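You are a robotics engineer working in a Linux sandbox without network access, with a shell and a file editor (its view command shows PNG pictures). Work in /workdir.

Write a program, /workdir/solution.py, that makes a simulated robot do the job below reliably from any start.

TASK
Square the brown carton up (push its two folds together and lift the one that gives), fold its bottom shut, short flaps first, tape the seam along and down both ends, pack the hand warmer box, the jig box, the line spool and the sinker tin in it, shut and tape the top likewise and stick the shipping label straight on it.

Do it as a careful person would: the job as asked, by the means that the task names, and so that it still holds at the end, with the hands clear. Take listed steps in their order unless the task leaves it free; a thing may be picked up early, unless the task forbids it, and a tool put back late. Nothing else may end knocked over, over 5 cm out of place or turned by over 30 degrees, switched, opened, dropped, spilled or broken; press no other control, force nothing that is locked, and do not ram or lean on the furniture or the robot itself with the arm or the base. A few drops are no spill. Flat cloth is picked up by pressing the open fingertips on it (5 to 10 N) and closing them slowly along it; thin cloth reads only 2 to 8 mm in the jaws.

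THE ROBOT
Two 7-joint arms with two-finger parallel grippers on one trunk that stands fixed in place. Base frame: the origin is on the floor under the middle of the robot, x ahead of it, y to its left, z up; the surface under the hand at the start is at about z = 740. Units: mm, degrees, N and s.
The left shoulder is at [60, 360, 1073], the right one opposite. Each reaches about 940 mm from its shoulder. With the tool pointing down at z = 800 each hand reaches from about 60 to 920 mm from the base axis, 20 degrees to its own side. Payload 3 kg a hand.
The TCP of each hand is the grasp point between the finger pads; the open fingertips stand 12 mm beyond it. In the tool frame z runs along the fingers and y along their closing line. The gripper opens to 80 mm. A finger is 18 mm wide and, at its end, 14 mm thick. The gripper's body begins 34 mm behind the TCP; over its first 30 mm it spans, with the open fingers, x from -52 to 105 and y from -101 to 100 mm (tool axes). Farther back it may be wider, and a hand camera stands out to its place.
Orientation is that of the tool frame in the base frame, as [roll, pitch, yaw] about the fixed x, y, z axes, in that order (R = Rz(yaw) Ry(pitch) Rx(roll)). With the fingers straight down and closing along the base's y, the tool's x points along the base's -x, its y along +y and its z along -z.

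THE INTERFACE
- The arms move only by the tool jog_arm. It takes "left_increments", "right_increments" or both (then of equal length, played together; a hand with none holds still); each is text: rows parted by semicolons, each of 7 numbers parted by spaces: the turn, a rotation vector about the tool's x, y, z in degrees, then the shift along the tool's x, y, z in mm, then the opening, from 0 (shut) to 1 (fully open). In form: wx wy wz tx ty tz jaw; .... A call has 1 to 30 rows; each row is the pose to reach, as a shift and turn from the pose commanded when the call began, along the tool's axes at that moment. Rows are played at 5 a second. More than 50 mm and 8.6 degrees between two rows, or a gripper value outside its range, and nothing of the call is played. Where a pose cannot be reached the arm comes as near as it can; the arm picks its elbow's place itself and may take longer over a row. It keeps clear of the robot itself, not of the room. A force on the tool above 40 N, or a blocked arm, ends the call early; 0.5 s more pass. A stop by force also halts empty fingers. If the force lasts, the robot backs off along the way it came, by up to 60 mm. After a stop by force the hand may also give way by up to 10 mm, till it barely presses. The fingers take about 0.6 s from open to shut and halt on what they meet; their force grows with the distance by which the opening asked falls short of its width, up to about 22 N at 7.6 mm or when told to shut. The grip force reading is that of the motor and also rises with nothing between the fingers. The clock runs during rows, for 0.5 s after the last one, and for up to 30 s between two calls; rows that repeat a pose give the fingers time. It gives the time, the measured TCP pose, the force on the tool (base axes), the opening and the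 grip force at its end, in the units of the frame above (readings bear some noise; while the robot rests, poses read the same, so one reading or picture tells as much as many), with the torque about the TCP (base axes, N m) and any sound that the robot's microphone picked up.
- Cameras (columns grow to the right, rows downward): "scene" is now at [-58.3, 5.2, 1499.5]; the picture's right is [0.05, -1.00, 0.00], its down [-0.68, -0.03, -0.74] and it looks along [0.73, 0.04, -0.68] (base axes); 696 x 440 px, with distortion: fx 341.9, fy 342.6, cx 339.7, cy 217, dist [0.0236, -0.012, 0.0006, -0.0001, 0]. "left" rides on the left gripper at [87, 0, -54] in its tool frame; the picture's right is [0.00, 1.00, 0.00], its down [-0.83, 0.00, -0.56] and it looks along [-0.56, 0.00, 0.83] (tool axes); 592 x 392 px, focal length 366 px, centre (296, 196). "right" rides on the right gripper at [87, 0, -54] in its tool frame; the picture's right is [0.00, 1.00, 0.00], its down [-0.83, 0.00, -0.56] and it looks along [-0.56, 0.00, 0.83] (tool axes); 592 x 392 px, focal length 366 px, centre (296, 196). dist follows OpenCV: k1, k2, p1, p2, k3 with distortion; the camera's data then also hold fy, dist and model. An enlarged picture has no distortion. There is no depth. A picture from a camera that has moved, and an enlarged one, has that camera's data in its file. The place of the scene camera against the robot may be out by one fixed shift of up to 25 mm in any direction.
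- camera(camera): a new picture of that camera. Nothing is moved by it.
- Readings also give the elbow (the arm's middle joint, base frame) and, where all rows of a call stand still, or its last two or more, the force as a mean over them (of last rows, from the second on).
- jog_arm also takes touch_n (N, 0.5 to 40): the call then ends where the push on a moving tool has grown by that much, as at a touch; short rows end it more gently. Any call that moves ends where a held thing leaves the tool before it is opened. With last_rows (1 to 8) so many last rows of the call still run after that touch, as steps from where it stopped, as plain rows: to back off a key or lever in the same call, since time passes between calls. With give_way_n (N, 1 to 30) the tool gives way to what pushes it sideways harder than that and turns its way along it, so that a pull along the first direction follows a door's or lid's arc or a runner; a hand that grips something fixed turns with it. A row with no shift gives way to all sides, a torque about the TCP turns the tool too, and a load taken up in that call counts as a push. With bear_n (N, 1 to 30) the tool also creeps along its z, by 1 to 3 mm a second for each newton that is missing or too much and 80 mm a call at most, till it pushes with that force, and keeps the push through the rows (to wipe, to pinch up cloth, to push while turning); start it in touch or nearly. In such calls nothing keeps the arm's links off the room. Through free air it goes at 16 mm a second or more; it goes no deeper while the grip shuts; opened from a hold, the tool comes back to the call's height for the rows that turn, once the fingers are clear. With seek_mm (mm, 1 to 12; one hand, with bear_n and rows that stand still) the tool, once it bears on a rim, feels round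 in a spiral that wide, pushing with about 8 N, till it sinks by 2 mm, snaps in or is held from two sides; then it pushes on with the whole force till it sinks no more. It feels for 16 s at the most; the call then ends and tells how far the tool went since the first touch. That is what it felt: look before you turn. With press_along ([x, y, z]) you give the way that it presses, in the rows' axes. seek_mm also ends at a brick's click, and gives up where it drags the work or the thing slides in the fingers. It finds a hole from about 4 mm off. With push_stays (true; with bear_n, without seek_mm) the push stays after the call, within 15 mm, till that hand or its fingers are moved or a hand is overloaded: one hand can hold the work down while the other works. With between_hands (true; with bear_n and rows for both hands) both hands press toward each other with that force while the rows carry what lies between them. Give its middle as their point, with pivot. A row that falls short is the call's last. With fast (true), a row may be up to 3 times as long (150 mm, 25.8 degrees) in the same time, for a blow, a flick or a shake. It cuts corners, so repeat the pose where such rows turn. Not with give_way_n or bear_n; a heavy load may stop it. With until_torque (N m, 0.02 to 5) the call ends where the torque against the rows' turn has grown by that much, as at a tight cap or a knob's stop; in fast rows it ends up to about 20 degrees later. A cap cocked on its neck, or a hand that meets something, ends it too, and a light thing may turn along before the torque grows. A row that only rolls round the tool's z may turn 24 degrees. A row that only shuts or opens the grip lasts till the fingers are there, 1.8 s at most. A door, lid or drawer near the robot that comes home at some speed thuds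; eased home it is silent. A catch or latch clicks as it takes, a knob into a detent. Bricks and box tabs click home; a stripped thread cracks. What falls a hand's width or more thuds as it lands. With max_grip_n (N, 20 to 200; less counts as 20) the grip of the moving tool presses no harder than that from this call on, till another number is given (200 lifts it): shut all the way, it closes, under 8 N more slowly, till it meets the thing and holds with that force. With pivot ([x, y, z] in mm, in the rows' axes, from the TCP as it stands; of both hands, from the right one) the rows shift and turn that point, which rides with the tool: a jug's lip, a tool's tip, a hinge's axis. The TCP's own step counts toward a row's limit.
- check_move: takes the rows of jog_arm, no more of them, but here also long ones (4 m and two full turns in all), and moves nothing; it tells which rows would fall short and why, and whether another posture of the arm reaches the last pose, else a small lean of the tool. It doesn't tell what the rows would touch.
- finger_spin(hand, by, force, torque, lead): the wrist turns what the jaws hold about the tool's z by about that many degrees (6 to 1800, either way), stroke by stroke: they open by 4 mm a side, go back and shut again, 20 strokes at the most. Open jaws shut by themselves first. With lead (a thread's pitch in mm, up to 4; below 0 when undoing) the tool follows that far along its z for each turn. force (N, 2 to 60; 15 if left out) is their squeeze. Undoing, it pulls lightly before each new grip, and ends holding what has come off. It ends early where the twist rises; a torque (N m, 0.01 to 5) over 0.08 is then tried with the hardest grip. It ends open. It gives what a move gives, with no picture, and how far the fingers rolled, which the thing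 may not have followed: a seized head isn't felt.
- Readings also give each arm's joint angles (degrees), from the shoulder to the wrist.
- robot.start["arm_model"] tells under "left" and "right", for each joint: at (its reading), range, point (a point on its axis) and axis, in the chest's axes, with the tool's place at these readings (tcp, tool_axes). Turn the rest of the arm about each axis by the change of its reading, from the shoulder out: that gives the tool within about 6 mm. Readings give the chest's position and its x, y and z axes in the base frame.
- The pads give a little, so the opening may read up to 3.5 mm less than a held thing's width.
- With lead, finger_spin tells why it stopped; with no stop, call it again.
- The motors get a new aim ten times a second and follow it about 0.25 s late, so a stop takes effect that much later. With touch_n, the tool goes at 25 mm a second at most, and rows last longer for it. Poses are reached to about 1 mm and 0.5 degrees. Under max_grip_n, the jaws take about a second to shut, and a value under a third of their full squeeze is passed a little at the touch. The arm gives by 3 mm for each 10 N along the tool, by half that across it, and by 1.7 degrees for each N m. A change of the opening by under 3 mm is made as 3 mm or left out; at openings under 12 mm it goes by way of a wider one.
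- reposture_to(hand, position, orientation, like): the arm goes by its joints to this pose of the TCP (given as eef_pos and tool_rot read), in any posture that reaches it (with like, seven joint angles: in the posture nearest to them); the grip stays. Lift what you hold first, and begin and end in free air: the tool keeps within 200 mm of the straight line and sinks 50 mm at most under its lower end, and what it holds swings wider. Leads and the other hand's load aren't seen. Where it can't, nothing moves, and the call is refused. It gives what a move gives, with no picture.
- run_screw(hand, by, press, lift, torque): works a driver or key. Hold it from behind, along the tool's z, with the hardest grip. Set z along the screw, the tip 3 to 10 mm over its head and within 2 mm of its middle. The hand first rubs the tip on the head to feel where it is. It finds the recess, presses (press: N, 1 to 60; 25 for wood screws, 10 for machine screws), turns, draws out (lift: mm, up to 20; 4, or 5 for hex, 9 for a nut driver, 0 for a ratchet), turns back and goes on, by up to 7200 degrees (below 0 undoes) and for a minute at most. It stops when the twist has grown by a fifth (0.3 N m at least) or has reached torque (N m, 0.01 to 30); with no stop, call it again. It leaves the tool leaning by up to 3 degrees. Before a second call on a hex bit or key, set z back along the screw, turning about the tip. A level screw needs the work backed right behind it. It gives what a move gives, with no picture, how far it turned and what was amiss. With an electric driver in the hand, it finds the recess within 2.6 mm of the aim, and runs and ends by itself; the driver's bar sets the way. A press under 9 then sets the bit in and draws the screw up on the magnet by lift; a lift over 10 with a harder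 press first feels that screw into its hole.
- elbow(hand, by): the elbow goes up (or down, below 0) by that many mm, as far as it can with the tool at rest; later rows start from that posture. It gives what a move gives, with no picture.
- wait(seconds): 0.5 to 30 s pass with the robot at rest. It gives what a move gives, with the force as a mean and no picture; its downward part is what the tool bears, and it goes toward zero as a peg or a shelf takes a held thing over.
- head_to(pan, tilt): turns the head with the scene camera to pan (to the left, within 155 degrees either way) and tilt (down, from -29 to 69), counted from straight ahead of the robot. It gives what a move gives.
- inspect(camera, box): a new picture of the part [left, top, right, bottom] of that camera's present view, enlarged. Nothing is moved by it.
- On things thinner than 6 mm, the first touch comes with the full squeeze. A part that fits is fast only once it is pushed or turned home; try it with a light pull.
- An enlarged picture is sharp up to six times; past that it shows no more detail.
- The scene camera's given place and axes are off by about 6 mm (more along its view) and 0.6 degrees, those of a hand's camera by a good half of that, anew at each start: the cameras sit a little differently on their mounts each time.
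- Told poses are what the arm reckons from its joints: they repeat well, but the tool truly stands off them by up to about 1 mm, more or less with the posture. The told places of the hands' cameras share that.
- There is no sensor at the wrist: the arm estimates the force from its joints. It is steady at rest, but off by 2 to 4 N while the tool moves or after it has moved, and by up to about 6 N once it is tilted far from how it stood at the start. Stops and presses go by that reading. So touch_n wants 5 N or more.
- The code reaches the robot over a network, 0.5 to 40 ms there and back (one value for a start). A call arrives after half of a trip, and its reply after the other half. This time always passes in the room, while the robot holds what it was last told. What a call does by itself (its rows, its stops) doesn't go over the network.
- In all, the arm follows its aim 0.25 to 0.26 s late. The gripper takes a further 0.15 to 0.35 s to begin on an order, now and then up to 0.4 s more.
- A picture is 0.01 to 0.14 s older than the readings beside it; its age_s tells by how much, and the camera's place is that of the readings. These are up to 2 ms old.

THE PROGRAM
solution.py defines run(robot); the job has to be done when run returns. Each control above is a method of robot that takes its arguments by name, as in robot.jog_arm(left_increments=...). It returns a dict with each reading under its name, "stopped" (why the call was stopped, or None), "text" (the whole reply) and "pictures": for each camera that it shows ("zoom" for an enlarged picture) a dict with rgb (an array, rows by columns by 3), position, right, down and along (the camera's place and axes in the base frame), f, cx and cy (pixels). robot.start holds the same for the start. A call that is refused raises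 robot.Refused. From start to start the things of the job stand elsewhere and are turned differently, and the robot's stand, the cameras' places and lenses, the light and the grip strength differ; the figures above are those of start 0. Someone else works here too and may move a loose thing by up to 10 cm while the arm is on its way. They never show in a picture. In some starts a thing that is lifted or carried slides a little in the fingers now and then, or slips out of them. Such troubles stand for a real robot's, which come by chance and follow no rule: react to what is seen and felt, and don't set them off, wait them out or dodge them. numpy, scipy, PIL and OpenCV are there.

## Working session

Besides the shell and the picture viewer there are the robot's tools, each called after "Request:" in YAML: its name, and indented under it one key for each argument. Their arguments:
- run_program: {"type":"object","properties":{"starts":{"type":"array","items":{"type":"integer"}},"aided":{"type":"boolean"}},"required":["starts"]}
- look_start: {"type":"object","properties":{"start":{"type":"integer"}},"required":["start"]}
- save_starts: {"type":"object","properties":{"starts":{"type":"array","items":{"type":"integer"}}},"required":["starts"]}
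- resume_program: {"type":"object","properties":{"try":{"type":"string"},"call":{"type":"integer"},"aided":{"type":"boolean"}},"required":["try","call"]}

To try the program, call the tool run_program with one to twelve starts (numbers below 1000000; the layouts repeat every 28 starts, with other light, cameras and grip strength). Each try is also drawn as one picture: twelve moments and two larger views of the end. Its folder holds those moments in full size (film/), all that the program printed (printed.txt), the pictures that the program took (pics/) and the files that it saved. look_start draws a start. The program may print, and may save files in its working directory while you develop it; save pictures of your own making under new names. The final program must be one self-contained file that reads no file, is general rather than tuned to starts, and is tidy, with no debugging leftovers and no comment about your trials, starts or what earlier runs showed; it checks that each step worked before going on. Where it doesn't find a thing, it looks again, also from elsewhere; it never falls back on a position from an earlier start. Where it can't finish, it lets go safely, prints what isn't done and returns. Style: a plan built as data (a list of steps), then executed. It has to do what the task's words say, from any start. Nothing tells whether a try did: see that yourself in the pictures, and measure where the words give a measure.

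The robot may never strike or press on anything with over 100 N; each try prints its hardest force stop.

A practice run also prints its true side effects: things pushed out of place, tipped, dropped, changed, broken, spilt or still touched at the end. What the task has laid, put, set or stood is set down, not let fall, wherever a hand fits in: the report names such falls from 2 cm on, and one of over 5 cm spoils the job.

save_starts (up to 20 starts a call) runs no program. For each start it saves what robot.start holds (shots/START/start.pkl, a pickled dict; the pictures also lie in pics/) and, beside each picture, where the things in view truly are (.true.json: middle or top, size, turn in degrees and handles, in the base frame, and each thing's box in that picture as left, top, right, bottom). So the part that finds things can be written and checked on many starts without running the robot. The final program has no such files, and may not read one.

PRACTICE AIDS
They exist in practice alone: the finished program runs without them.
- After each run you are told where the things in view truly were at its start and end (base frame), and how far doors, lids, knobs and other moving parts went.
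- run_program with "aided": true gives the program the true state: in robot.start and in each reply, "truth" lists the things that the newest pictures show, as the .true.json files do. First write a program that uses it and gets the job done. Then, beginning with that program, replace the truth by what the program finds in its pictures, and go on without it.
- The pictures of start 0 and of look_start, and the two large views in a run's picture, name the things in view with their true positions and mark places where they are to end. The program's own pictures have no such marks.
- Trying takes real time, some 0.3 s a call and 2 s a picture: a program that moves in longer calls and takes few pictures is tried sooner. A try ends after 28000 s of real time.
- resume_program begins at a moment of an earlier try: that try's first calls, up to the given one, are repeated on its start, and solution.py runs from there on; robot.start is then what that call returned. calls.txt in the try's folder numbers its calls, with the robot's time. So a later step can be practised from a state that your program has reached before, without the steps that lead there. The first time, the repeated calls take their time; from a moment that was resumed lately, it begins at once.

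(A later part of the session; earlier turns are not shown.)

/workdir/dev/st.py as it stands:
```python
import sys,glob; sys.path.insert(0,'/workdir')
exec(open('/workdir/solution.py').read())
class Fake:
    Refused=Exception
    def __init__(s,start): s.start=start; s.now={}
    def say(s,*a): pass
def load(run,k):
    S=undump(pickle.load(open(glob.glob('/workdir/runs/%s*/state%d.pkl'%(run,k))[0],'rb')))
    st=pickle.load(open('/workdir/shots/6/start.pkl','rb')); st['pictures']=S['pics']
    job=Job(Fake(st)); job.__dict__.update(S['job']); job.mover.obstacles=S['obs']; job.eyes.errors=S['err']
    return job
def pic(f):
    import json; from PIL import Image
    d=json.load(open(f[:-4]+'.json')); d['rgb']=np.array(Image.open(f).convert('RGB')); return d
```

```bash
cd /workdir && cat src/d_job.py
```

```text
# ---------------------------------------------------------------- knowing where things are

class Form(NamedTuple):
    """How the carton is: its middle's height, its corners' angle and its upper flaps' angles."""
    z: float
    corner: float = 90.0
    long: float = 0.0
    short: float = 0.0


FLAT = Form(LYING, 2.0)
TABLE_MIDDLE = vec(720, -180, TABLE)


class Bench:
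    """The things on the table, kept up to date by looking."""

    def __init__(self, robot):
        self.mover = Mover(robot)
        self.eyes = Eyes(self.mover)
        self.table = None
        self.spots, self.tipped = {}, {}
        self.carton, self.form, self.flaps = None, FLAT, np.zeros(4)
        self.expected, self.heading_for, self.extent = FLAT, None, None

    def on_table(self, point):
        """How far a point is from the table's edges."""
        return cv2.pointPolygonTest(self.table, (float(point[0]), float(point[1])), True)

    @staticmethod
    def boxes(name, spot):
        if name in ITEMS:
            return item_boxes(ITEMS[name], spot)
        return {GUN: gun_boxes, FEEDER: feeder_boxes, LABEL: label_boxes}[name](spot)

    def note(self, name, spot):
        self.spots[name], boxes = spot, self.boxes(name, spot)
        if name in self.tipped:
            turn = yawed(spot.yaw) @ self.tipped[name].rest @ yawed(-spot.yaw)
            middle = spot.level(KINDS[name].z).p
            boxes = [Box(spot.p + turn @ (box.centre - middle), turn @ box.R, box.half) for box in boxes]
        self.mover.obstacles[name] = boxes

    def forget(self, name):
        for known in (self.spots, self.tipped, self.mover.obstacles):
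            known.pop(name, None)

    def in_sight(self, name, point, view):
        """Whether a point is on the table, and not behind one of the things that have many colours."""
        ray = np.linspace(point, view.p, 200)
        return self.on_table(point) > 0 and all(
            box.distance(ray).all() for key in {LEAFLET, GUN, CARTON} - {name}
            for box in self.mover.obstacles.get(key, ()))

    def patches(self, name, views):
        """Places that have a thing's colour, the largest of each view first."""
        kind = self.tipped.get(name, KINDS[name])
        return [point for view in views for point in view.blobs(kind.looks.own, kind.z + kind.patches[0, 2], 150)[:20]
                if self.in_sight(name, point, view)]

    def candidates(self, name, views):
        """Places where a thing shows: where it was, or else near a patch of its colour."""
        kind = self.tipped.get(name, KINDS[name])
        if name in self.spots:
            yield fit_kind(views, kind, [self.spots[name]], 0.15)
        if name == LABEL:
            feeder = self.spots[FEEDER]
            yield fit_kind(views, kind, [Spot(feeder.p - heading(feeder.yaw + turn) * 31, feeder.yaw + turn)
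                                         for turn in kind.turns], 0.2)
            return
        for point in self.patches(name, views)[:5]:
            spot = fit_kind(views, kind, kind.guesses(point), 0.2)
            if spot and any(self.in_sight(name, spot.p, view) for view in views):
                yield spot

    def locate(self, name, views):
        """Notes where a thing is; False if the views don't show it."""
        for spot in filter(None, self.candidates(name, views)):
            if name != LABEL or math.dist(spot.p[:2], self.spots[FEEDER].p[:2]) < 50:
                before, period = self.spots.get(name, spot).yaw, self.tipped.get(name, KINDS[name]).turns.stop
                self.note(name, spot._replace(yaw=before + wrap(spot.yaw - before, period)))
                return True
        return False

    def look_from(self, hand, target, yaw, distance, slants=(15, 30, 45)):
        """Takes a hand's camera to where it sees a point, as near to the asked way as the arm allows."""
        poses = [look_pose(target, yaw + turn, distance, slant)
                 for turn in (0, 25, -25, 50, -50, 80, -80) for slant in slants]
        margins = []
        for pose in poses:
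            room = gap_to(placed(self.mover.tool_balls(hand), pose.p, pose.R), self.mover.boxes())
            margins.append(min(self.mover.choose(**{hand: [pose]})[0], room - 25))
            if margins[-1] > 10:
                break
        self.mover.begin(**{hand: [poses[int(np.argmax(margins))]]})
        return self.eyes.whole(hand)

    def outlooks(self):
        """Views of the table from the head, from the hands at its sides, and from the hands above it."""
        self.mover.park(*HANDS)
        yield [self.eyes.zoom("scene", TABLE_MIDDLE, 480)]
        yield [*map(self.eyes.whole, HANDS)]
        for y in (200, 0, -250, -550):
            hand = HANDS[y < -100]
            for x in (760, 560):
                with contextlib.suppress(NoWay):
                    yield [self.look_from(hand, vec(x, y, TABLE), 0, 450)]

    def find(self, name):
        """Searches the table for a thing's colour, and looks closely at what has it."""
        for views in self.outlooks():
            for point in self.patches(name, views)[:2]:
                with contextlib.suppress(NoWay):
                    if self.examine(name, point):
                        return
        raise Trouble("the %s is nowhere to be seen" % name)

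    def examine(self, name, point):
        """Tells from two sides whether a thing is near a point, and how it rests there."""
        views = [self.look_from(HANDS[int(point[1] < -100)], point, yaw, 360, (25, 40)) for yaw in (50, -50)]
        if name == LABEL:
            return self.locate(name, views)
        points = [point] + [near for near in self.patches(name, views) if math.dist(near, point) < 170][:4]
        kinds = rests(name)
        fits = [fit_rigid(views, kind, kind.guesses(*points)) for kind in kinds]
        best = int(np.argmax([found.score * (1.05 if k == 0 else 1) for k, found in enumerate(fits)]))
        if DEV: print('rests',*['%.0f/%.2f/%.2f'%f[1:] for f in fits],end=' ')
        if fits[best].wrong > 0.12 or fits[best].seen < 0.2:
            return False
        self.forget(name)
        if best:
            self.tipped[name] = kinds[best]
        self.note(name, Spot(vec(*fits[best].values[:2], kinds[best].z), wrap(fits[best].values[2])))
        return True

    def glance(self):
        """Notes the things that have been moved since they were last seen."""
        views = [self.eyes.zoom("scene", TABLE_MIDDLE, 480)]
        for name, spot in list(self.spots.items()):
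            if self.locate(name, views) and np.linalg.norm(self.spots[name].p - spot.p) < 8:
                self.note(name, spot)

    def fit_carton(self, views, form, spots, firm=0.0):
        flaps = self.flaps if form == self.form else [form.long, form.short] * 2
        loose = form.z != LYING and form.long < 80
        stiffness = (firm, firm, firm, 5 if form.z == LYING else 200) + (15 if loose else 2000,) * 4
        return fit(views, CARD, lambda values: carton_model(form.z, values),
                   [(*spot.p[:2], spot.yaw, form.corner, *flaps) for spot in spots],
                   (5, 5, 2, 2, 5, 5, 5, 5), 1.5, stiffness)

    def note_carton(self, form, values):
        x, y, yaw, corner, *flaps = values
        self.carton = Spot(vec(x, y, form.z), wrap(yaw - 100, 180) + 100)
        self.form, self.flaps = form._replace(corner=corner), vec(*flaps)
        self.expected = self.form
        self.block_carton(form.z, values)

    def block_carton(self, z, values):
        """Keeps the arms off the carton; between spread flaps they may come down to its rim."""
        solids = carton_model(z, values)
        self.extent = box_round(np.concatenate(solids), yawed(values[2]))
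        flaps = [box_round(flap, frame(flap[2] - flap[0], x=flap[1] - flap[0])) for flap in solids[1::3]]
        walls = box_round(np.concatenate(solids[::3]), yawed(values[2]))
        self.mover.obstacles[CARTON] = [walls, *flaps] if max(values[4:]) < -20 else [self.extent]

    def expect(self, form, spot=None):
        """Tells what the next move is to make of the carton."""
        self.expected, self.heading_for = form, (spot or self.carton).level(form.z)

    def arrive(self):
        """Takes it that the move did so, till the next look."""
        spot, form = self.heading_for, self.expected
        self.block_carton(form.z, (*spot.p[:2], spot.yaw, form.corner, *[form.long, form.short] * 2))

    def see_carton(self):
        """Measures the carton, with the hands out of the way, as it was or as it was to become."""
        self.mover.park(*HANDS)
        spots = [self.heading_for, self.carton]
        views = self.eyes.look((spots[0].p + spots[1].p) / 2 + Z * 30, 260)
        if not self.settle_carton(views, spots):
            views = [self.eyes.zoom("scene", TABLE_MIDDLE, 480), *map(self.eyes.whole, HANDS)]
            spots = [Spot(point + heading(yaw) * 75 * cosd(self.form.corner), yaw)
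                     for point in views[0].blobs(CARD.own, TABLE + 50, 15000) if self.on_table(point) > 0
                     for yaw in range(10, 190, 15)]
            if not (spots and self.settle_carton(views, spots)):
                raise Trouble("the carton isn't as it should be")
        return views

    def settle_carton(self, views, spots):
        """Notes the carton if it shows near one of the spots."""
        found, form = max(((self.fit_carton(views, form, spots), form) for form in {self.form, self.expected}),
                          key=lambda pair: pair[0].score)
        if DEV: self.mover.robot.say('fit %.0f %.2f %.3f'%found[1:])
        if found.wrong > 0.05 or found.seen < 0.5:
            return False
        self.note_carton(form, found.values)
        self.heading_for = self.carton
        return True

    def carton_unmoved(self):
        views = self.eyes.look(self.carton.p + Z * 30, 260)
        x, y, yaw, *_ = self.fit_carton(views, self.form, [self.carton], 30).values
        return math.dist((x, y), self.carton.p[:2]) < 9 and abs(yaw - self.carton.yaw) < 4

    def find_flat_carton(self, views):
        guesses = [Spot(point + heading(yaw) * 75, yaw) for point in views[0].blobs(CARD.own, TABLE, 20000)
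                   if self.on_table(point) > 50 for yaw in (70, 90, 110)]
        found = guesses and self.fit_carton(views, FLAT, guesses)
        if found and found.wrong < 0.05 and found.seen > 0.6:
            self.note_carton(FLAT, found.values)
            self.heading_for = self.carton
        return self.carton is not None

    def survey(self):
        """Finds everything, and learns how the cameras truly sit from seeing it from several sides."""
        mover, eyes = self.mover, self.eyes
        mover.obstacles["unseen"] = [standing_box(TABLE_MIDDLE, 0, 700, 1400, 90),
                                     standing_box(TABLE_MIDDLE + X * 360, 0, 300, 1400, 380)]
        mover.park(*HANDS)
        eyes.turn_head(-6, 44)
        views = [eyes.zoom("scene", TABLE_MIDDLE, 480)]
        self.table, mover.obstacles[LEAFLET] = table_outline(views[0]), leaflet_box(views[0])
        if not (self.find_flat_carton(views) or any(map(self.find_flat_carton, self.outlooks()))):
            raise Trouble("the carton is nowhere to be seen")
        for name in KINDS:
            if not self.locate(name, views):
                self.find(name)
        del mover.obstacles["unseen"]
        items = np.mean([self.spots[name].p for name in ITEMS], 0)
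        flat, gun = self.carton.at(-75).copy(), self.spots[GUN].p
        flat[2] = TABLE
        views += [eyes.zoom("scene", point, 220) for point in (items, flat, gun)]
        for hand, target, yaws in (("left", 0.7 * items + 0.3 * flat, (60, -80)),
                                   ("right", 0.8 * flat + 0.2 * items, (80, -60)), ("right", gun, (0,))):
            views += [self.look_from(hand, target, yaw, 400) for yaw in yaws]
            if hand == "left":
                mover.park(hand)
        eyes.errors.update(camera_errors([(view, *seen) for view in views for seen in self.sightings(view)]))
        for view in views:
            view.correct(eyes.errors[view.camera])
        self.table, mover.obstacles[LEAFLET] = table_outline(views[0]), leaflet_box(views[0])
        self.note_carton(FLAT, self.fit_carton(views, FLAT, [self.carton]).values)
        for name, spot in list(self.spots.items()):
            if not self.locate(name, [view for view in views if view.shows(spot.p, 30)]):
                self.find(name)

    def sightings(self, view):
        """Names and seeming places of the things that a view shows well."""
        for name, spot in self.spots.items():
            corners = np.vstack([box.corners() for box in self.boxes(name, spot)])
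            if name != FEEDER and all(view.shows(corner) for corner in corners):
                seen = fit_kind([view], KINDS[name], [spot])
                if seen:
                    yield name, seen.p
        if np.mean([view.shows(corner) for corner in flat_box(self.carton).corners()]) > 0.7:
            found = self.fit_carton([view], FLAT, [self.carton])
            if found.wrong < 0.05:
                yield CARTON, vec(*found.values[:2], TABLE + 5)
```

```bash
cd /workdir && sed -n 90,397p src/c_seeing.py; cat dev/lean.py
```

```text
    return math.dist(place, (45, 45)) if best > 0.9 else math.inf


class Looks(NamedTuple):
    """The colours of a thing, and those that can only be beside it; its first solid may have its own."""
    own: tuple
    beside: tuple = ("table",)
    first: "Looks" = None


class Canvas:
    """The part of a view round some points, on which outlines are drawn and scored."""

    def __init__(self, view, looks, parts, points, border, grain):
        self.view, self.parts = view, parts
        pixel = max(view.depth(points.mean(0)), 30) / view.f
        pixels = view.project(points)
        self.low = np.clip(pixels.min(0) - border / pixel, 0, view.size - 2).astype(int)
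        high = np.clip(pixels.max(0) + border / pixel, self.low + 2, view.size).astype(int)
        size = np.maximum(np.round((high - self.low) * min(1, pixel / grain)), 2).astype(int)
        self.scale = size / (high - self.low)
        self.area = pixel ** 2 / self.scale.prod()
        self.own, self.beside = (
            cv2.resize(np.float32(view.mask(*colours)[self.low[1]:high[1], self.low[0]:high[0]]),
                       tuple(size.tolist()), interpolation=cv2.INTER_AREA) for colours in looks[:2])
        self.weights = cv2.GaussianBlur(self.own - self.beside, (0, 0), 1.0).ravel() * self.area / 255

    def draw(self, solids):
        solids = solids[self.parts]
        pixels = (self.view.project(np.concatenate(solids)) - self.low) * self.scale - 0.5
        pixels = np.int32(np.clip(pixels, -2000, 2000) * 16)
        cover, first = np.zeros(self.own.shape, np.uint8), 0
        for solid in solids:
            cv2.fillConvexPoly(cover, cv2.convexHull(pixels[first:first + len(solid)]), 255, cv2.LINE_AA, 4)
            first += len(solid)
        return cover

    def tally(self, solids):
        """Areas: in all, of the own colours and of the wrong ones within the outline."""
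        inside = cv2.erode(self.draw(solids), np.ones((5, 5), np.uint8)) > 200
        return vec(inside.sum(), self.own[inside].sum(), self.beside[inside].sum()) * self.area


class Fit(NamedTuple):
    """Values of a model; the shares of its outline that show its own colours and wrong ones."""
    values: np.ndarray
    score: float
    seen: float
    wrong: float


def fit(views, looks, model, starts, steps, grain, stiffness=0.0):
    """The values for which the outline of model(values), a list of convex solids, fits the views best.

    The search goes from coarse to fine; stiffness draws each value toward that of the first start."""
    steps, prior = vec(*steps), vec(*starts[0])
    starts = [vec(*start) for start in starts]
    layers = [(looks.first, slice(1)), (looks, slice(1, None))] if looks.first else [(looks, slice(None))]
    for coarseness, keep in ((3.0, 4), (1.0, 1)):
        points = np.concatenate([solid for start in starts for solid in model(start)])
        canvases = [Canvas(view, *layer, points, 30 * coarseness, grain * coarseness)
                    for view in views for layer in layers]

        def loss(values):
            solids = model(values)
            return (np.sum(stiffness * ((values - prior) / steps) ** 2)
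                    - sum(canvas.weights @ canvas.draw(solids).ravel() for canvas in canvases))

        def descend(start, reach):
            simplex = np.vstack([np.zeros(len(steps)), np.eye(len(steps))]) * reach
            found = minimize(lambda shift: loss(start + shift * steps), simplex[0], method="Nelder-Mead",
                             options=dict(initial_simplex=simplex, xatol=0.02 * coarseness, fatol=math.inf))
            return start + found.x * steps

        starts = [descend(descend(start, coarseness), -coarseness / 2)
                  for start in sorted(starts, key=loss)[:keep]]
        starts = [min(starts, key=loss)]
    area, own, wrong = sum(canvas.tally(model(starts[0])) for canvas in canvases)
    return Fit(starts[0], -loss(starts[0]), own / max(area, 1), wrong / max(area, 1))


def block(low, high):
    return np.array(list(itertools.product(*zip(low, high))), float)


def drum(x, y, radius, low, high):
    ring = [(x + radius * cosd(angle), y + radius * sind(angle)) for angle in range(0, 360, 15)]
    return np.array([(*point, z) for point in ring for z in (low, high)])


def set_at(solids, p, R):
    return [p + solid @ R.T for solid in solids]


def yawed(angle):
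    return np.array([[cosd(angle), -sind(angle), 0], [sind(angle), cosd(angle), 0], [0, 0, 1]])


def item_solids(item):
    half = vec(item.length, item.width, item.height) / 2
    return [drum(0, 0, half[0], -half[2], half[2]) if item.round else block(-half, half)]


def slab(ends, reach, normal):
    """A piece of card: its inner face goes by reach from the edge between ends."""
    face = np.vstack([ends, ends + reach])
    return np.vstack([face, face + normal * 3.5])


def carton_solids(upper, lower, corner=90.0):
    """Walls and flaps of the standing carton; flap angles go far, left, near, right, inward from upright."""
    slant = vec(150 * cosd(corner), -150 * sind(corner), 0)
    edges = [X * along + slant * side / 2 for along, side in ((100, 1), (-100, 1), (-100, -1), (100, -1))]
    solids = []
    for k, (start, end) in enumerate([(0, 1), (3, 0), (2, 3), (1, 2)]):
        ends = np.array([edges[start], edges[end]])
        out = heading(bearing(ends[1] - ends[0]) + 90)
        crease = (SHORT_CREASE if k % 2 else LONG_CREASE) * Z
        solids.append(slab(ends - LONG_CREASE * Z, 2 * LONG_CREASE * Z, out))
        for sign, angle in ((1, upper[k]), (-1, lower[k])):
            solids.append(slab(ends + crease * sign, (Z * sign * cosd(angle) - out * sind(angle)) * FLAP,
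                               Z * sign * sind(angle) + out * cosd(angle)))
    return solids


def carton_model(z, values):
    """The carton at x, y, yaw, with the angle of its corners and of its four upper flaps."""
    x, y, yaw, corner, *upper = values
    solids = carton_solids(upper, [90 * (z == UPRIGHT)] * 4, corner)
    if z != LYING:
        return set_at(solids, vec(x, y, z), yawed(yaw))
    middle = vec(x, y, TABLE + 3.5 + 75 * sind(corner)) - heading(yaw) * 75 * cosd(corner)
    return set_at(solids, middle, yawed(yaw) @ vec((1, 0, 0), (0, 0, -1), (0, 1, 0)))


class Kind(NamedTuple):
    """A rigid thing as the cameras see it: its middle's height, the middles of its colours, how it rests."""
    solids: list
    looks: Looks
    z: float
    turns: range = range(1)
    patches: np.ndarray = np.zeros((1, 3))
    rest: np.ndarray = np.eye(3)

    @property
    def on_edge(self):
        return abs(self.rest[2, 2]) < 0.5

    def tipped(self, rest, height):
        return Kind(set_at(self.solids, 0, rest), self.looks, TABLE + height, range(0, 360, 20),
                    self.patches @ rest.T, rest @ self.rest)

    def guesses(self, *points):
        """The places that it may have if its colour shows at one of the points."""
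        return [Spot(point - yawed(yaw) @ patch, yaw)
                for point in points for patch in self.patches for yaw in self.turns]


GUN, FEEDER, LABEL, LEAFLET = "tape gun", "label feeder", "shipping label", "leaflet"
CARD = Looks(("card",))
KINDS = {
    GUN: Kind([block((-153, -28.5, -16), (-24, -8, 11)), drum(36, 8.7, 36, 22, 23)],
              Looks(("blue",), ("table", "amber")), TABLE + 29, range(0, 360, 20), vec((36, 8.7, 23))),
    FEEDER: Kind([block((-53, -55, -37.5), (53, 55, 36.5))], Looks(("dark",)), TABLE + 37.5, range(0, 90, 20)),
    LABEL: Kind([block((-LABEL_LENGTH / 2, -LABEL_WIDTH / 2, 0), (LABEL_LENGTH / 2, LABEL_WIDTH / 2, 0))],
                Looks(("white",), ("table", "dark")), LABEL_HEIGHT, range(0, 360, 90)),
    **{name: Kind(item_solids(item), Looks((item.colour,)), TABLE + item.height / 2,
                  range(1) if item.round else range(0, 180, 30)) for name, item in ITEMS.items()}}


def rests(name):
    """The ways in which a thing can come to rest after a fall, the usual one first."""
    kind = KINDS[name]
    if name == GUN:
        handle = Looks(("blue",), ("table", "white", "card"))
        kind = kind._replace(solids=[kind.solids[0], drum(*ROLL[:2], 55, -24, 24), drum(*ROLLER[:2], 13, -24, 24)],
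                             looks=Looks(("blue", "amber", "orange"), ("table", "white"), handle),
                             patches=vec((37, 20, 0), (0, 0, 0), (-94, -18, 0)))
        return [kind, kind.tipped(rot(X, 90) @ rot(Z, 6.6), 46), kind.tipped(rot(X, -90) @ rot(Z, 21), 63),
                kind.tipped(rot(Y, -3) @ rot(X, 180), 28)]
    if name not in ITEMS:
        return [kind]
    item = ITEMS[name]
    return [kind, kind.tipped(rot(X, 90), item.width / 2), kind.tipped(rot(Y, 90), item.length / 2)][:3 - item.round]


def fit_rigid(views, kind, spots):
    def model(values):
        return set_at(kind.solids, vec(values[0], values[1], kind.z), yawed(values[2]))
    return fit(views, kind.looks, model, [(*spot.p[:2], spot.yaw) for spot in spots], (5, 5, 4), 1.0, (0, 0, 0.2))


def fit_loose(views, kind, values):
    """Lets a fitted thing also tilt and rise, as one does that has landed on or against another."""
    def tilt(values):
        return rot(Y, values[4]) @ rot(X, values[5])

    def model(values):
        return set_at(kind.solids, vec(*values[:2], values[3]), yawed(values[2]) @ tilt(values))
    starts = [(*values, kind.z, 0, roll) for roll in (0, -30, 30)]
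    found = fit(views, kind.looks, model, starts, (5, 5, 4, 5, 4, 6), 1.0)
    return found, kind.tipped(tilt(found.values), found.values[3] - TABLE)


def fit_kind(views, kind, spots, least=0.08):
    """The place of a rigid thing, searched from the given ones; None if too little of it shows there."""
    found = spots and views and fit_rigid(views, kind, spots)
    if not found or found.wrong > 0.07 or found.seen < least:
        return None
    return Spot(vec(*found.values[:2], kind.z), found.values[2])


def table_outline(view):
    """The table's top, a little short of its edges."""
    contours, _ = cv2.findContours(np.uint8(view.mask("table")), cv2.RETR_EXTERNAL, cv2.CHAIN_APPROX_SIMPLE)
    pixels = cv2.convexHull(max(contours, key=cv2.contourArea))[:, 0] + 0.5
    points = view.on_level(pixels, TABLE)
    return np.float32(points[:, :2] + (14, 0))


def leaflet_box(view):
    """The leaflet's board: it leans back from the longest edge where white stands on the table."""
    rows, columns = np.nonzero(view.mask("white")[:-4] & view.mask("table")[4:])
    points = view.on_level(np.column_stack([columns, rows + 2.0]), TABLE)
    best = (0, 0, None)
    for yaw in range(-40, 41):
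        ahead = points @ heading(yaw)
        for offset in np.unique(np.round(ahead / 8)) * 8:
            near = np.abs(ahead - offset) < 8
            best = max(best, (near.sum(), yaw, near), key=lambda line: line[0])
    count, yaw, near = best
    if count < 150:
        return []
    low, high = np.percentile(points[near] @ rot(Z, yaw), (4, 96), axis=0)
    R = rot(Z, yaw) @ rot(Y, 17)
    return [Box(rot(Z, yaw) @ (low + high) / 2 + R @ vec(20, 0, 200), R, vec(25, (high - low)[1] / 2 + 25, 200))]


def camera_errors(sightings):
    """Errors of the cameras' places and the things' places that best explain (view, name, point) sightings."""
    cameras = sorted({view.camera for view, _, _ in sightings})
    names = sorted({name for _, name, _ in sightings})
    pixels = [view.project(point) for view, _, point in sightings]
    places = np.array([np.median([point for _, seen, point in sightings if seen == name], 0) for name in names])
    spread = np.concatenate([[15] * 3 + [0.5] * 3 if camera == "scene" else [3] * 3 + [0.3] * 3
                             for camera in cameras])

    def misses(values, bound):
        errors, shifts = values[:len(spread)].reshape(-1, 6), values[len(spread):].reshape(-1, 2)
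        found = [values[:len(spread)] / spread]
        for (view, name, _), pixel in zip(sightings, pixels):
            view.correct(errors[cameras.index(view.camera)])
            k = names.index(name)
            miss = (view.on_level(pixel, places[k, 2]) - places[k])[:2] - shifts[k]
            found.append(miss / math.hypot(1, *miss / bound))
        return np.concatenate(found)

    values = np.zeros(len(spread) + 2 * len(names))
    for bound in (30, 10, 4):
        values = least_squares(misses, values, args=(bound,)).x
    return dict(zip(cameras, values[:len(spread)].reshape(-1, 6)))


class Eyes:
    """Takes pictures and turns them into views."""

    def __init__(self, mover):
        self.mover, self.robot = mover, mover.robot
        self.errors = {camera: np.zeros(6) for camera in ("scene", *HANDS)}
        self.frames = {camera: View(camera, self.robot.start["pictures"][camera], None) for camera in self.errors}

    def view(self, camera, picture):
        view = View(camera, picture, self.frames[camera].tint)
        view.correct(self.errors[camera])
        for hand in HANDS:
            centres, radii = ARMS[hand].balls(self.mover.joints(hand), hand_balls(self.mover.gap(hand) / 80))
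            view.hide(centres[0], radii)
        return view

    def whole(self, camera):
        self.frames[camera] = self.view(camera, self.robot.camera(camera=camera)["pictures"][camera])
        return self.frames[camera]

    def turn_head(self, pan, tilt):
        self.mover.note(self.robot.head_to(pan=pan, tilt=tilt))
        self.whole("scene")

    def frame_now(self, camera):
        """The camera's whole view as it stands now, without a new picture."""
        view = copy.copy(self.frames[camera])
        if camera in HANDS:
            hand = self.mover.measured(camera)
            view.p, view.R = hand.p + hand.R @ CAMERA.p, hand.R @ CAMERA.R
        return view

    def zoom(self, camera, point, radius):
        """An enlarged view of a ball round a point."""
        view = self.frame_now(camera)
        half = np.clip(radius * view.f / max(view.depth(point), 30), 40, None) * vec(1.3, 1)
        half = np.minimum(half, view.size / 2)
        middle = np.clip(view.project(point), half, view.size - half)
        box = [int(value) for value in (*(middle - half), *(middle + half))]
        return self.view(camera, self.robot.inspect(camera=camera, box=box)["pictures"]["zoom"])

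    def look(self, point, radius, cameras=("scene", *HANDS)):
        """Views of a place from those cameras that face it."""
        return [self.zoom(camera, point, radius) for camera in cameras
                if self.frame_now(camera).shows(point, 10)]
import sys,re,time; sys.path.insert(0,'/workdir/dev')
exec(open('/workdir/dev/st.py').read())
for d in sorted(glob.glob('/workdir/runs/0[5-8]*')):
    if not os.path.exists(d+'/log.txt') or not os.path.exists(d+'/printed.txt'): continue
    if not re.search(r'rests (\S+/\S+ ){4}',open(d+'/printed.txt').read()): continue
    if not re.search(sys.argv[1],d): continue
    L=open(d+'/log.txt').read().split('\n')
    cs=[int(l.split()[0]) for l in L if re.match(r'\d+ t\d+ (ins|cam)',l)]
    fs=sorted(glob.glob(d+'/pics/*.png'),key=lambda f:int(f.split('/')[-1].split('_')[0]))
    sts=glob.glob(d+'/state*.pkl')
    if not sts: continue
    job=load(d.split('/')[-1],max(int(re.search(r'state(\d+)',s)[1]) for s in sts))
    armed=False;cams=[];truth=None
    for l in L:
        if 'TROUBLE' in l and 'right hand' in l and 'left the tool' in l: armed=True;cams=[]
        if l.startswith('# MOVED blue'): truth=vec(*map(float,l.split()[-4:]))
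        if armed and re.match(r"\d+ t0 cam",l): cams.append((int(l.split()[0]),re.search("'(left|right|scene)'",l)[1]))
        if armed and re.match(r"\d+ t0 ins {'camera': 'scene",l): sc=(int(l.split()[0]),'scene')
        if armed and l.startswith('# SEEN tape gun') and len(cams)>=2:
            armed=False; views=[]
            for c,h in cams[-2:]+[sc]:
                v=View(h,pic(fs[cs.index(c)-len(cs)]),job.eyes.frames[h].tint); v.correct(job.eyes.errors[h]); views.append(v)
            job.spots.pop(GUN,None); job.tipped.pop(GUN,None)
            pts=job.patches(GUN,views)[:5]; pts=[p for p in pts if math.dist(p[:2],truth[:2])<200]; t=time.time()
            if not pts: print(d[-11:],'none'); continue
            kinds=rests(GUN); fits=[fit_rigid(views,k,k.guesses(*pts)) for k in kinds]
            loose=[fit_loose(views,k,f.values) for k,f in zip(kinds,fits)]
            b=int(np.argmax([f.score for f in fits])); g,kk=max(loose,key=lambda p:p[0].score)
            print(d[-11:],truth.astype(int),'rigid',b,fits[b].values.round().astype(int),*['%.0f'%(f.score/100) for f in fits],'%.2f/%.2f'%fits[b][2:],'| loose',g.values[:4].round().astype(int),kk.rest[2].round(2),'%.0f/%.2f/%.2f'%(g.score/100,*g[2:]))
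```

```bash
cd /workdir && sed -n 1,260p src/e_work.py
```

```text
# ---------------------------------------------------------------- the work

SHORT_SPREAD, LONG_SPREAD = 80.0, 88.0
ROLLS = (0, -9, 9, -17, 17)
FIXTURES = (FEEDER, LABEL, LEAFLET)
ATTEMPTS = 8


def work_scripts(site):
    """What the hands are to do at the place where the carton stands; spreading its flaps turns it a little."""
    inverted, upright = site.level(INVERTED), site.level(UPRIGHT)
    turned = upright._replace(yaw=site.yaw - 5)
    scripts = [packing_script(turned, item) for item in ITEMS.values()]
    scripts += [long_flaps_script(turned, -52), short_flaps_script(turned, -46),
                long_flaps_script(inverted), short_flaps_script(inverted),
                spread_script(upright, True, LONG_SPREAD), spread_script(upright, False, SHORT_SPREAD)]
    return scripts + [taping_script(upright), taping_script(inverted)]


def carried(start, end, box=lambda spot: standing_box(spot.p, spot.yaw, 207, 200, 0)):
    """Balls for the ground that the carton passes over."""
    return np.vstack([footprint(box(start.toward(end, share))) for share in (0, 0.33, 0.67, 1)])


class Job(Bench):
    """The steps of the job. Each checks what it did, and can be tried again after Trouble."""

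    def __init__(self, robot):
        super().__init__(robot)
        self.site = self.gun_home = None
        self.gun_at_home, self.gun_seen = True, None
        self.reserved, self.slack = np.zeros((0, 4)), 0.0
        self.held, self.packed, self.cramped = dict.fromkeys(HANDS), set(), set()
        self.grasp = GUN_GRASP
        self.label_hold, self.label_laid = None, False

    # ---- choosing places

    def margin(self, *scripts, enough=-math.inf):
        """The least margin of reach in the scripts; it stops at the first that hasn't enough."""
        least = math.inf
        for script in scripts:
            least = min(least, self.mover.choose(**outline(script))[0])
            if least < enough:
                break
        return least

    def fixtures(self):
        """The things that are to stay where they are, less the slack that is allowed where room is short."""
        return [box._replace(half=np.maximum(box.half - (self.slack, self.slack, 0), 1))
                for name in FIXTURES for box in self.mover.obstacles.get(name, ())]

    def has_way(self, start, end, gap):
        """Whether the carton keeps a gap to the fixtures on its way, or at least the one that it has."""
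        now = gap_to(carried(start, start), self.fixtures())
        return gap_to(carried(start, end), self.fixtures()) > min(gap, now - 1)

    def first_fit(self, options, assess, enough, tries):
        """The first option that assess gives enough, else the best of those tried; None is no try."""
        obstacles = self.mover.obstacles
        self.mover.obstacles = {name: obstacles.get(name, []) for name in FIXTURES}
        best = (-8, None)
        for option in options:
            worth = assess(option)
            if worth is not None:
                best, tries = max(best, (worth, option), key=lambda pair: pair[0]), tries - 1
                if worth >= enough or not tries:
                    break
        self.mover.obstacles = obstacles
        return best

    def standing_place(self, lying):
        """Margin and place, at the site or to the right of it, where the lying carton can be stood."""
        def assess(spot):
            if self.has_way(lying, spot, 4):
                return self.margin(stand_script(lying, spot))
        return self.first_fit([self.site._replace(p=self.site.p - Y * shift).level(INVERTED)
                               for shift in (0, 45, 90)], assess, 5, 3)

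    def lying_places(self, near):
        shifts = sorted(itertools.product(range(-50, 71, 30), range(-120, 61, 35)),
                        key=lambda shift: math.dist(shift, (25, -40)))
        spots = [Spot(near.p + vec(*shift, 0), 95).level(LYING) for shift in shifts]
        return [spot for spot in spots if self.on_table(spot.p) > 70]

    def lying_place(self, carton, tries=12):
        """Margin and place for the carton to lie, half way through being turned over."""
        def assess(spot):
            script = tumble_script(carton.level(INVERTED), spot)
            if gap_to(sweep(script), self.fixtures()) > 8 and self.has_way(carton, spot, 8):
                margin = self.margin(script)
                return margin if margin < -8 else min(margin, self.standing_place(spot)[0])
        return self.first_fit(self.lying_places(carton), assess, 5, tries)

    def squaring_place(self):
        """Where the flat carton is to be squared up, and how far off their middles its folds are pushed."""
        def assess(option):
            flat, offset = option
            dragged = flat is not now
            if gap_to(squaring_room(flat, offset, first), self.fixtures()) < (14 if dragged else 3):
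                return None
            if dragged and gap_to(carried(now, flat, flat_box), feeder) <= 0:
                return None
            scripts = [squaring_script(flat, offset, first)] + [drag_script(now, flat)] * dragged
            astray = Spot(flat.p - (8, 8, 0), flat.yaw + 2).level(LYING)
            return min(self.margin(*scripts), self.standing_place(astray)[0] + 4) - 2 * dragged

        now, first = self.carton.level(TABLE), self.form.corner * (self.form.corner > 8)
        feeder = self.mover.obstacles[FEEDER]
        places = [now._replace(p=now.at(along, across))
                  for along in range(-200, 201, 20) for across in range(-90, 61, 15)]
        places = sorted((flat for flat in places if not first and self.on_table(flat.p) > 90),
                        key=lambda flat: math.dist(flat.p, now.p))
        options = [(now, 0), (now, -15)] + [(flat, 0) for flat in places]
        option = self.first_fit(options, assess, 4, 40)[1]
        if not option:
            raise NoRoom("there is no room to square the carton up")
        return (*option, option[0] is not now)

    def choose_site(self):
        """Picks where the carton is to stand, and reserves the room that the work will take."""
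        model = np.vstack([*map(sweep, work_scripts(Spot(np.zeros(3), 0))),
                           footprint(standing_box((0, 0), 0, 230, 180, 0))])
        model = model[model[:, 2] - model[:, 3] < TABLE + 130]

        def assess(site):
            if (self.on_table(site.p) < 80 or gap_to(carried(site, site), self.fixtures()) < 8
                    or gap_to(placed(model, site.p, yawed(site.yaw)), self.fixtures()) < 12):
                return None
            self.site = site
            margin = self.margin(*work_scripts(site), enough=0)
            return margin if margin < 0 else min(margin, self.lying_place(site, 5)[0] + 3)

        def awkwardness(site):
            x, y, _ = site.p
            return math.hypot((x - 590) / 60, (y + 60) / 80, max(0, 130 - self.on_table(site.p)) / 28)

        sites = [Spot(vec(x, y, 0), np.interp(x, [590, 680], [118, 123]))
                 for x in range(530, 701, 10) for y in range(-160, 41, 20)]
        self.site = self.first_fit(sorted(sites, key=awkwardness), assess, 7, 40)[1]
        lying = self.site and self.lying_place(self.site)[1]
        if not lying:
            raise NoRoom("there is no place to work on the carton")
        self.gun_home = self.spots[GUN]
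        self.reserved = np.vstack([
            placed(model, self.site.p, yawed(self.site.yaw)), carried(self.carton, self.site),
            sweep(tumble_script(self.site.level(INVERTED), lying)), carried(self.site, lying),
            footprint(lying_box(lying)), footprint(carton_box(self.site.level(UPRIGHT), spread=75))])

    def free_spot(self, name, avoid):
        """A near place for a thing that is out of the way, and where it can be put and taken again."""
        now = self.spots.get(name) or Spot(self.mover.aim[self.hand_for(name)].p, 0).level(KINDS[name].z)
        others = [(box, 75 if key in ITEMS else 125) for key, boxes in self.mover.obstacles.items()
                  if key not in (name, CARTON) for box in boxes]
        shoulder = ARMS[self.hand_for(name)].shoulder
        yaws = (10, -60, 70) if name == GUN else (0, 90)
        spots = [Spot(vec(x, y, now.p[2]), yaw) for x in range(400, 881, 20) for y in range(-860, 501, 20)
                 for yaw in yaws if 380 < math.dist((x, y), shoulder[:2]) < 770]
        for spot in sorted(spots, key=lambda spot: math.dist(spot.p, now.p)):
            boxes = self.boxes(name, spot)
            if (all(box.distance(spot.p) > room for box, room in others)
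                    and all(self.on_table(corner) > 15 for box in boxes for corner in box.corners())
                    and self.is_clear(name, spot, avoid, 20) and self.suits(name, spot)):
                return spot
        raise Trouble("there is no free place for the %s" % name)

    # ---- taking and putting

    @staticmethod
    def hand_for(name):
        return "right" if name == GUN else "left"

    @staticmethod
    def grasps(name, spot, rolls=(0,), grasp=GUN_GRASP):
        if name == GUN:
            return [gun_grasp_pose(spot, grasp, roll) for roll in rolls]
        item = ITEMS[name]
        return [item_grasp(item, spot, turn, roll) for roll in rolls
                for turn in range(0, 360, 30 if item.round else 180)]

    @staticmethod
    def hand_room(pose, boxes):
        """The gap between obstacles and a hand that comes straight down to a pose."""
        balls = placed(hand_balls(pose.jaw), pose.p, pose.R)
        return gap_to(np.vstack([balls + (0, 0, up, 0) for up in range(0, 131, 26)]), boxes)

    def best_grasp(self, name, poses):
        """Worth and index of the pose with room for the hand, within easy reach, and upright if it can be."""
        hand, boxes = self.hand_for(name), self.mover.boxes(ignore=(name,))
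        carton = self.mover.obstacles[CARTON]
        worths = [min(self.hand_room(pose, boxes), self.hand_room(pose, carton) / 2, 8) * 3
                  - 50 * abs(pose.R[2, 1]) - angle_between(pose.R, DOWN) / 30 for pose in poses]
        worths = self.mover.whim(len(poses)) + worths
        return max((worths[k] + min(self.mover.choose(**{hand: [poses[k].raised(130), poses[k]]})[0], 15), k)
                   for k in np.argsort(worths)[::-1][:8])

    def leeway(self, name, *where):
        """The margin of room and of reach at the best of some grasps."""
        poses = self.grasps(name, *where)
        pose = poses[self.best_grasp(name, poses)[1]]
        return min(self.hand_room(pose, self.mover.boxes(ignore=(name,))) + 2,
                   self.mover.choose(**{self.hand_for(name): [pose.raised(130), pose]})[0] + 5)

    def suits(self, name, spot):
        return all(self.leeway(name, spot, (0,), grasp) >= 0 for grasp in (GUN_GRASP, self.grasp))

    def is_clear(self, name, spot, avoid, gap):
        """Whether a thing there is out of the way, and can be taken while the carton stands open."""
        spots = [self.site] + [self.carton] * (self.form.z == UPRIGHT)
        spread = [carton_box(spot.level(UPRIGHT), 58, 72) for spot in spots]
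        return (gap_to(avoid, self.boxes(name, spot)) > gap
                and max(self.hand_room(pose, spread) for pose in self.grasps(name, spot)) > gap + 10)

    @staticmethod
    def thickness(name):
        return GUN_WIDTH if name == GUN else ITEMS[name].width if name in ITEMS else 0

    def holds(self, hand):
        return self.mover.gap(hand) > self.thickness(self.held[hand]) - 6

    def check_hold(self, hand):
        if not self.holds(hand):
            raise Trouble("the %s isn't in the fingers" % self.held[hand])

    def topple(self, name):
        """Lays a thing that has landed on its edge flat again; the gun goes on its plate."""
        hand, spot, boxes = self.hand_for(name), self.spots[name], self.mover.boxes(ignore=(name,))
        R = yawed(spot.yaw) @ self.tipped[name].rest
        if name == GUN:
            middle, thickness, ways = spot.p + R @ ROLL, ROLL_WIDTH, [-R[:, 2]]
            boxes += self.mover.obstacles[GUN][:2]
        else:
            middle, thickness, ways = spot.p, ITEMS[name].height, [-R[:, 2], R[:, 2]]
        scripts = [topple_script(hand, middle, thickness, way, side) for way in ways for side in (1, -1)]
        self.mover.perform(max(scripts, key=lambda script: min(self.margin(script), gap_to(sweep(script), boxes))))
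        self.forget(name)

    def draw_out(self, name):
        """Draws a thing that the fingers can't get round to where they can."""
        def way_room(end):
            return min(gap_to(footprint(box._replace(centre=box.centre + (end.p - spot.p) * share)), boxes)
                       for box in self.boxes(name, spot) for share in (0.3, 0.65, 1))

        def worth(end):
            grasps = self.gun_grasps() if name == GUN else [None]
            return max(self.leeway(name, end, ROLLS, grasp) for grasp in grasps) - math.dist(end.p, spot.p) / 40

        hand, spot, boxes = self.hand_for(name), self.spots[name], self.mover.boxes(ignore=(name,))
        top = (spot.at(up=ITEMS[name].height / 2) if name in ITEMS else
               spot.at(37, 7.5, 29) if name in self.tipped else spot.at(37, -7.5, 23))
        ends = [spot._replace(p=spot.p + heading(way) * length) for way in range(0, 360, 30) for length in (60, 120)]
        ends = [end for end in ends if self.on_table(end.p) > 70 and way_room(end) >= min(way_room(spot), 0)]
        shift = max(ends, key=worth, default=spot).p - spot.p
        scripts = [draw_script(hand, top, shift, yaw, lean) for lean in (10, 25, 40) for yaw in range(0, 360, 30)]
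        worths = [min(gap_to(sweep(script), boxes), 8) + min(self.margin(script), 10) for script in scripts]
        script = scripts[np.argmax(self.mover.whim(len(scripts)) + worths)]
        if not ends or self.margin(script) < -4:
            raise Trouble("the %s lies where the hand can't get at it" % name)
```

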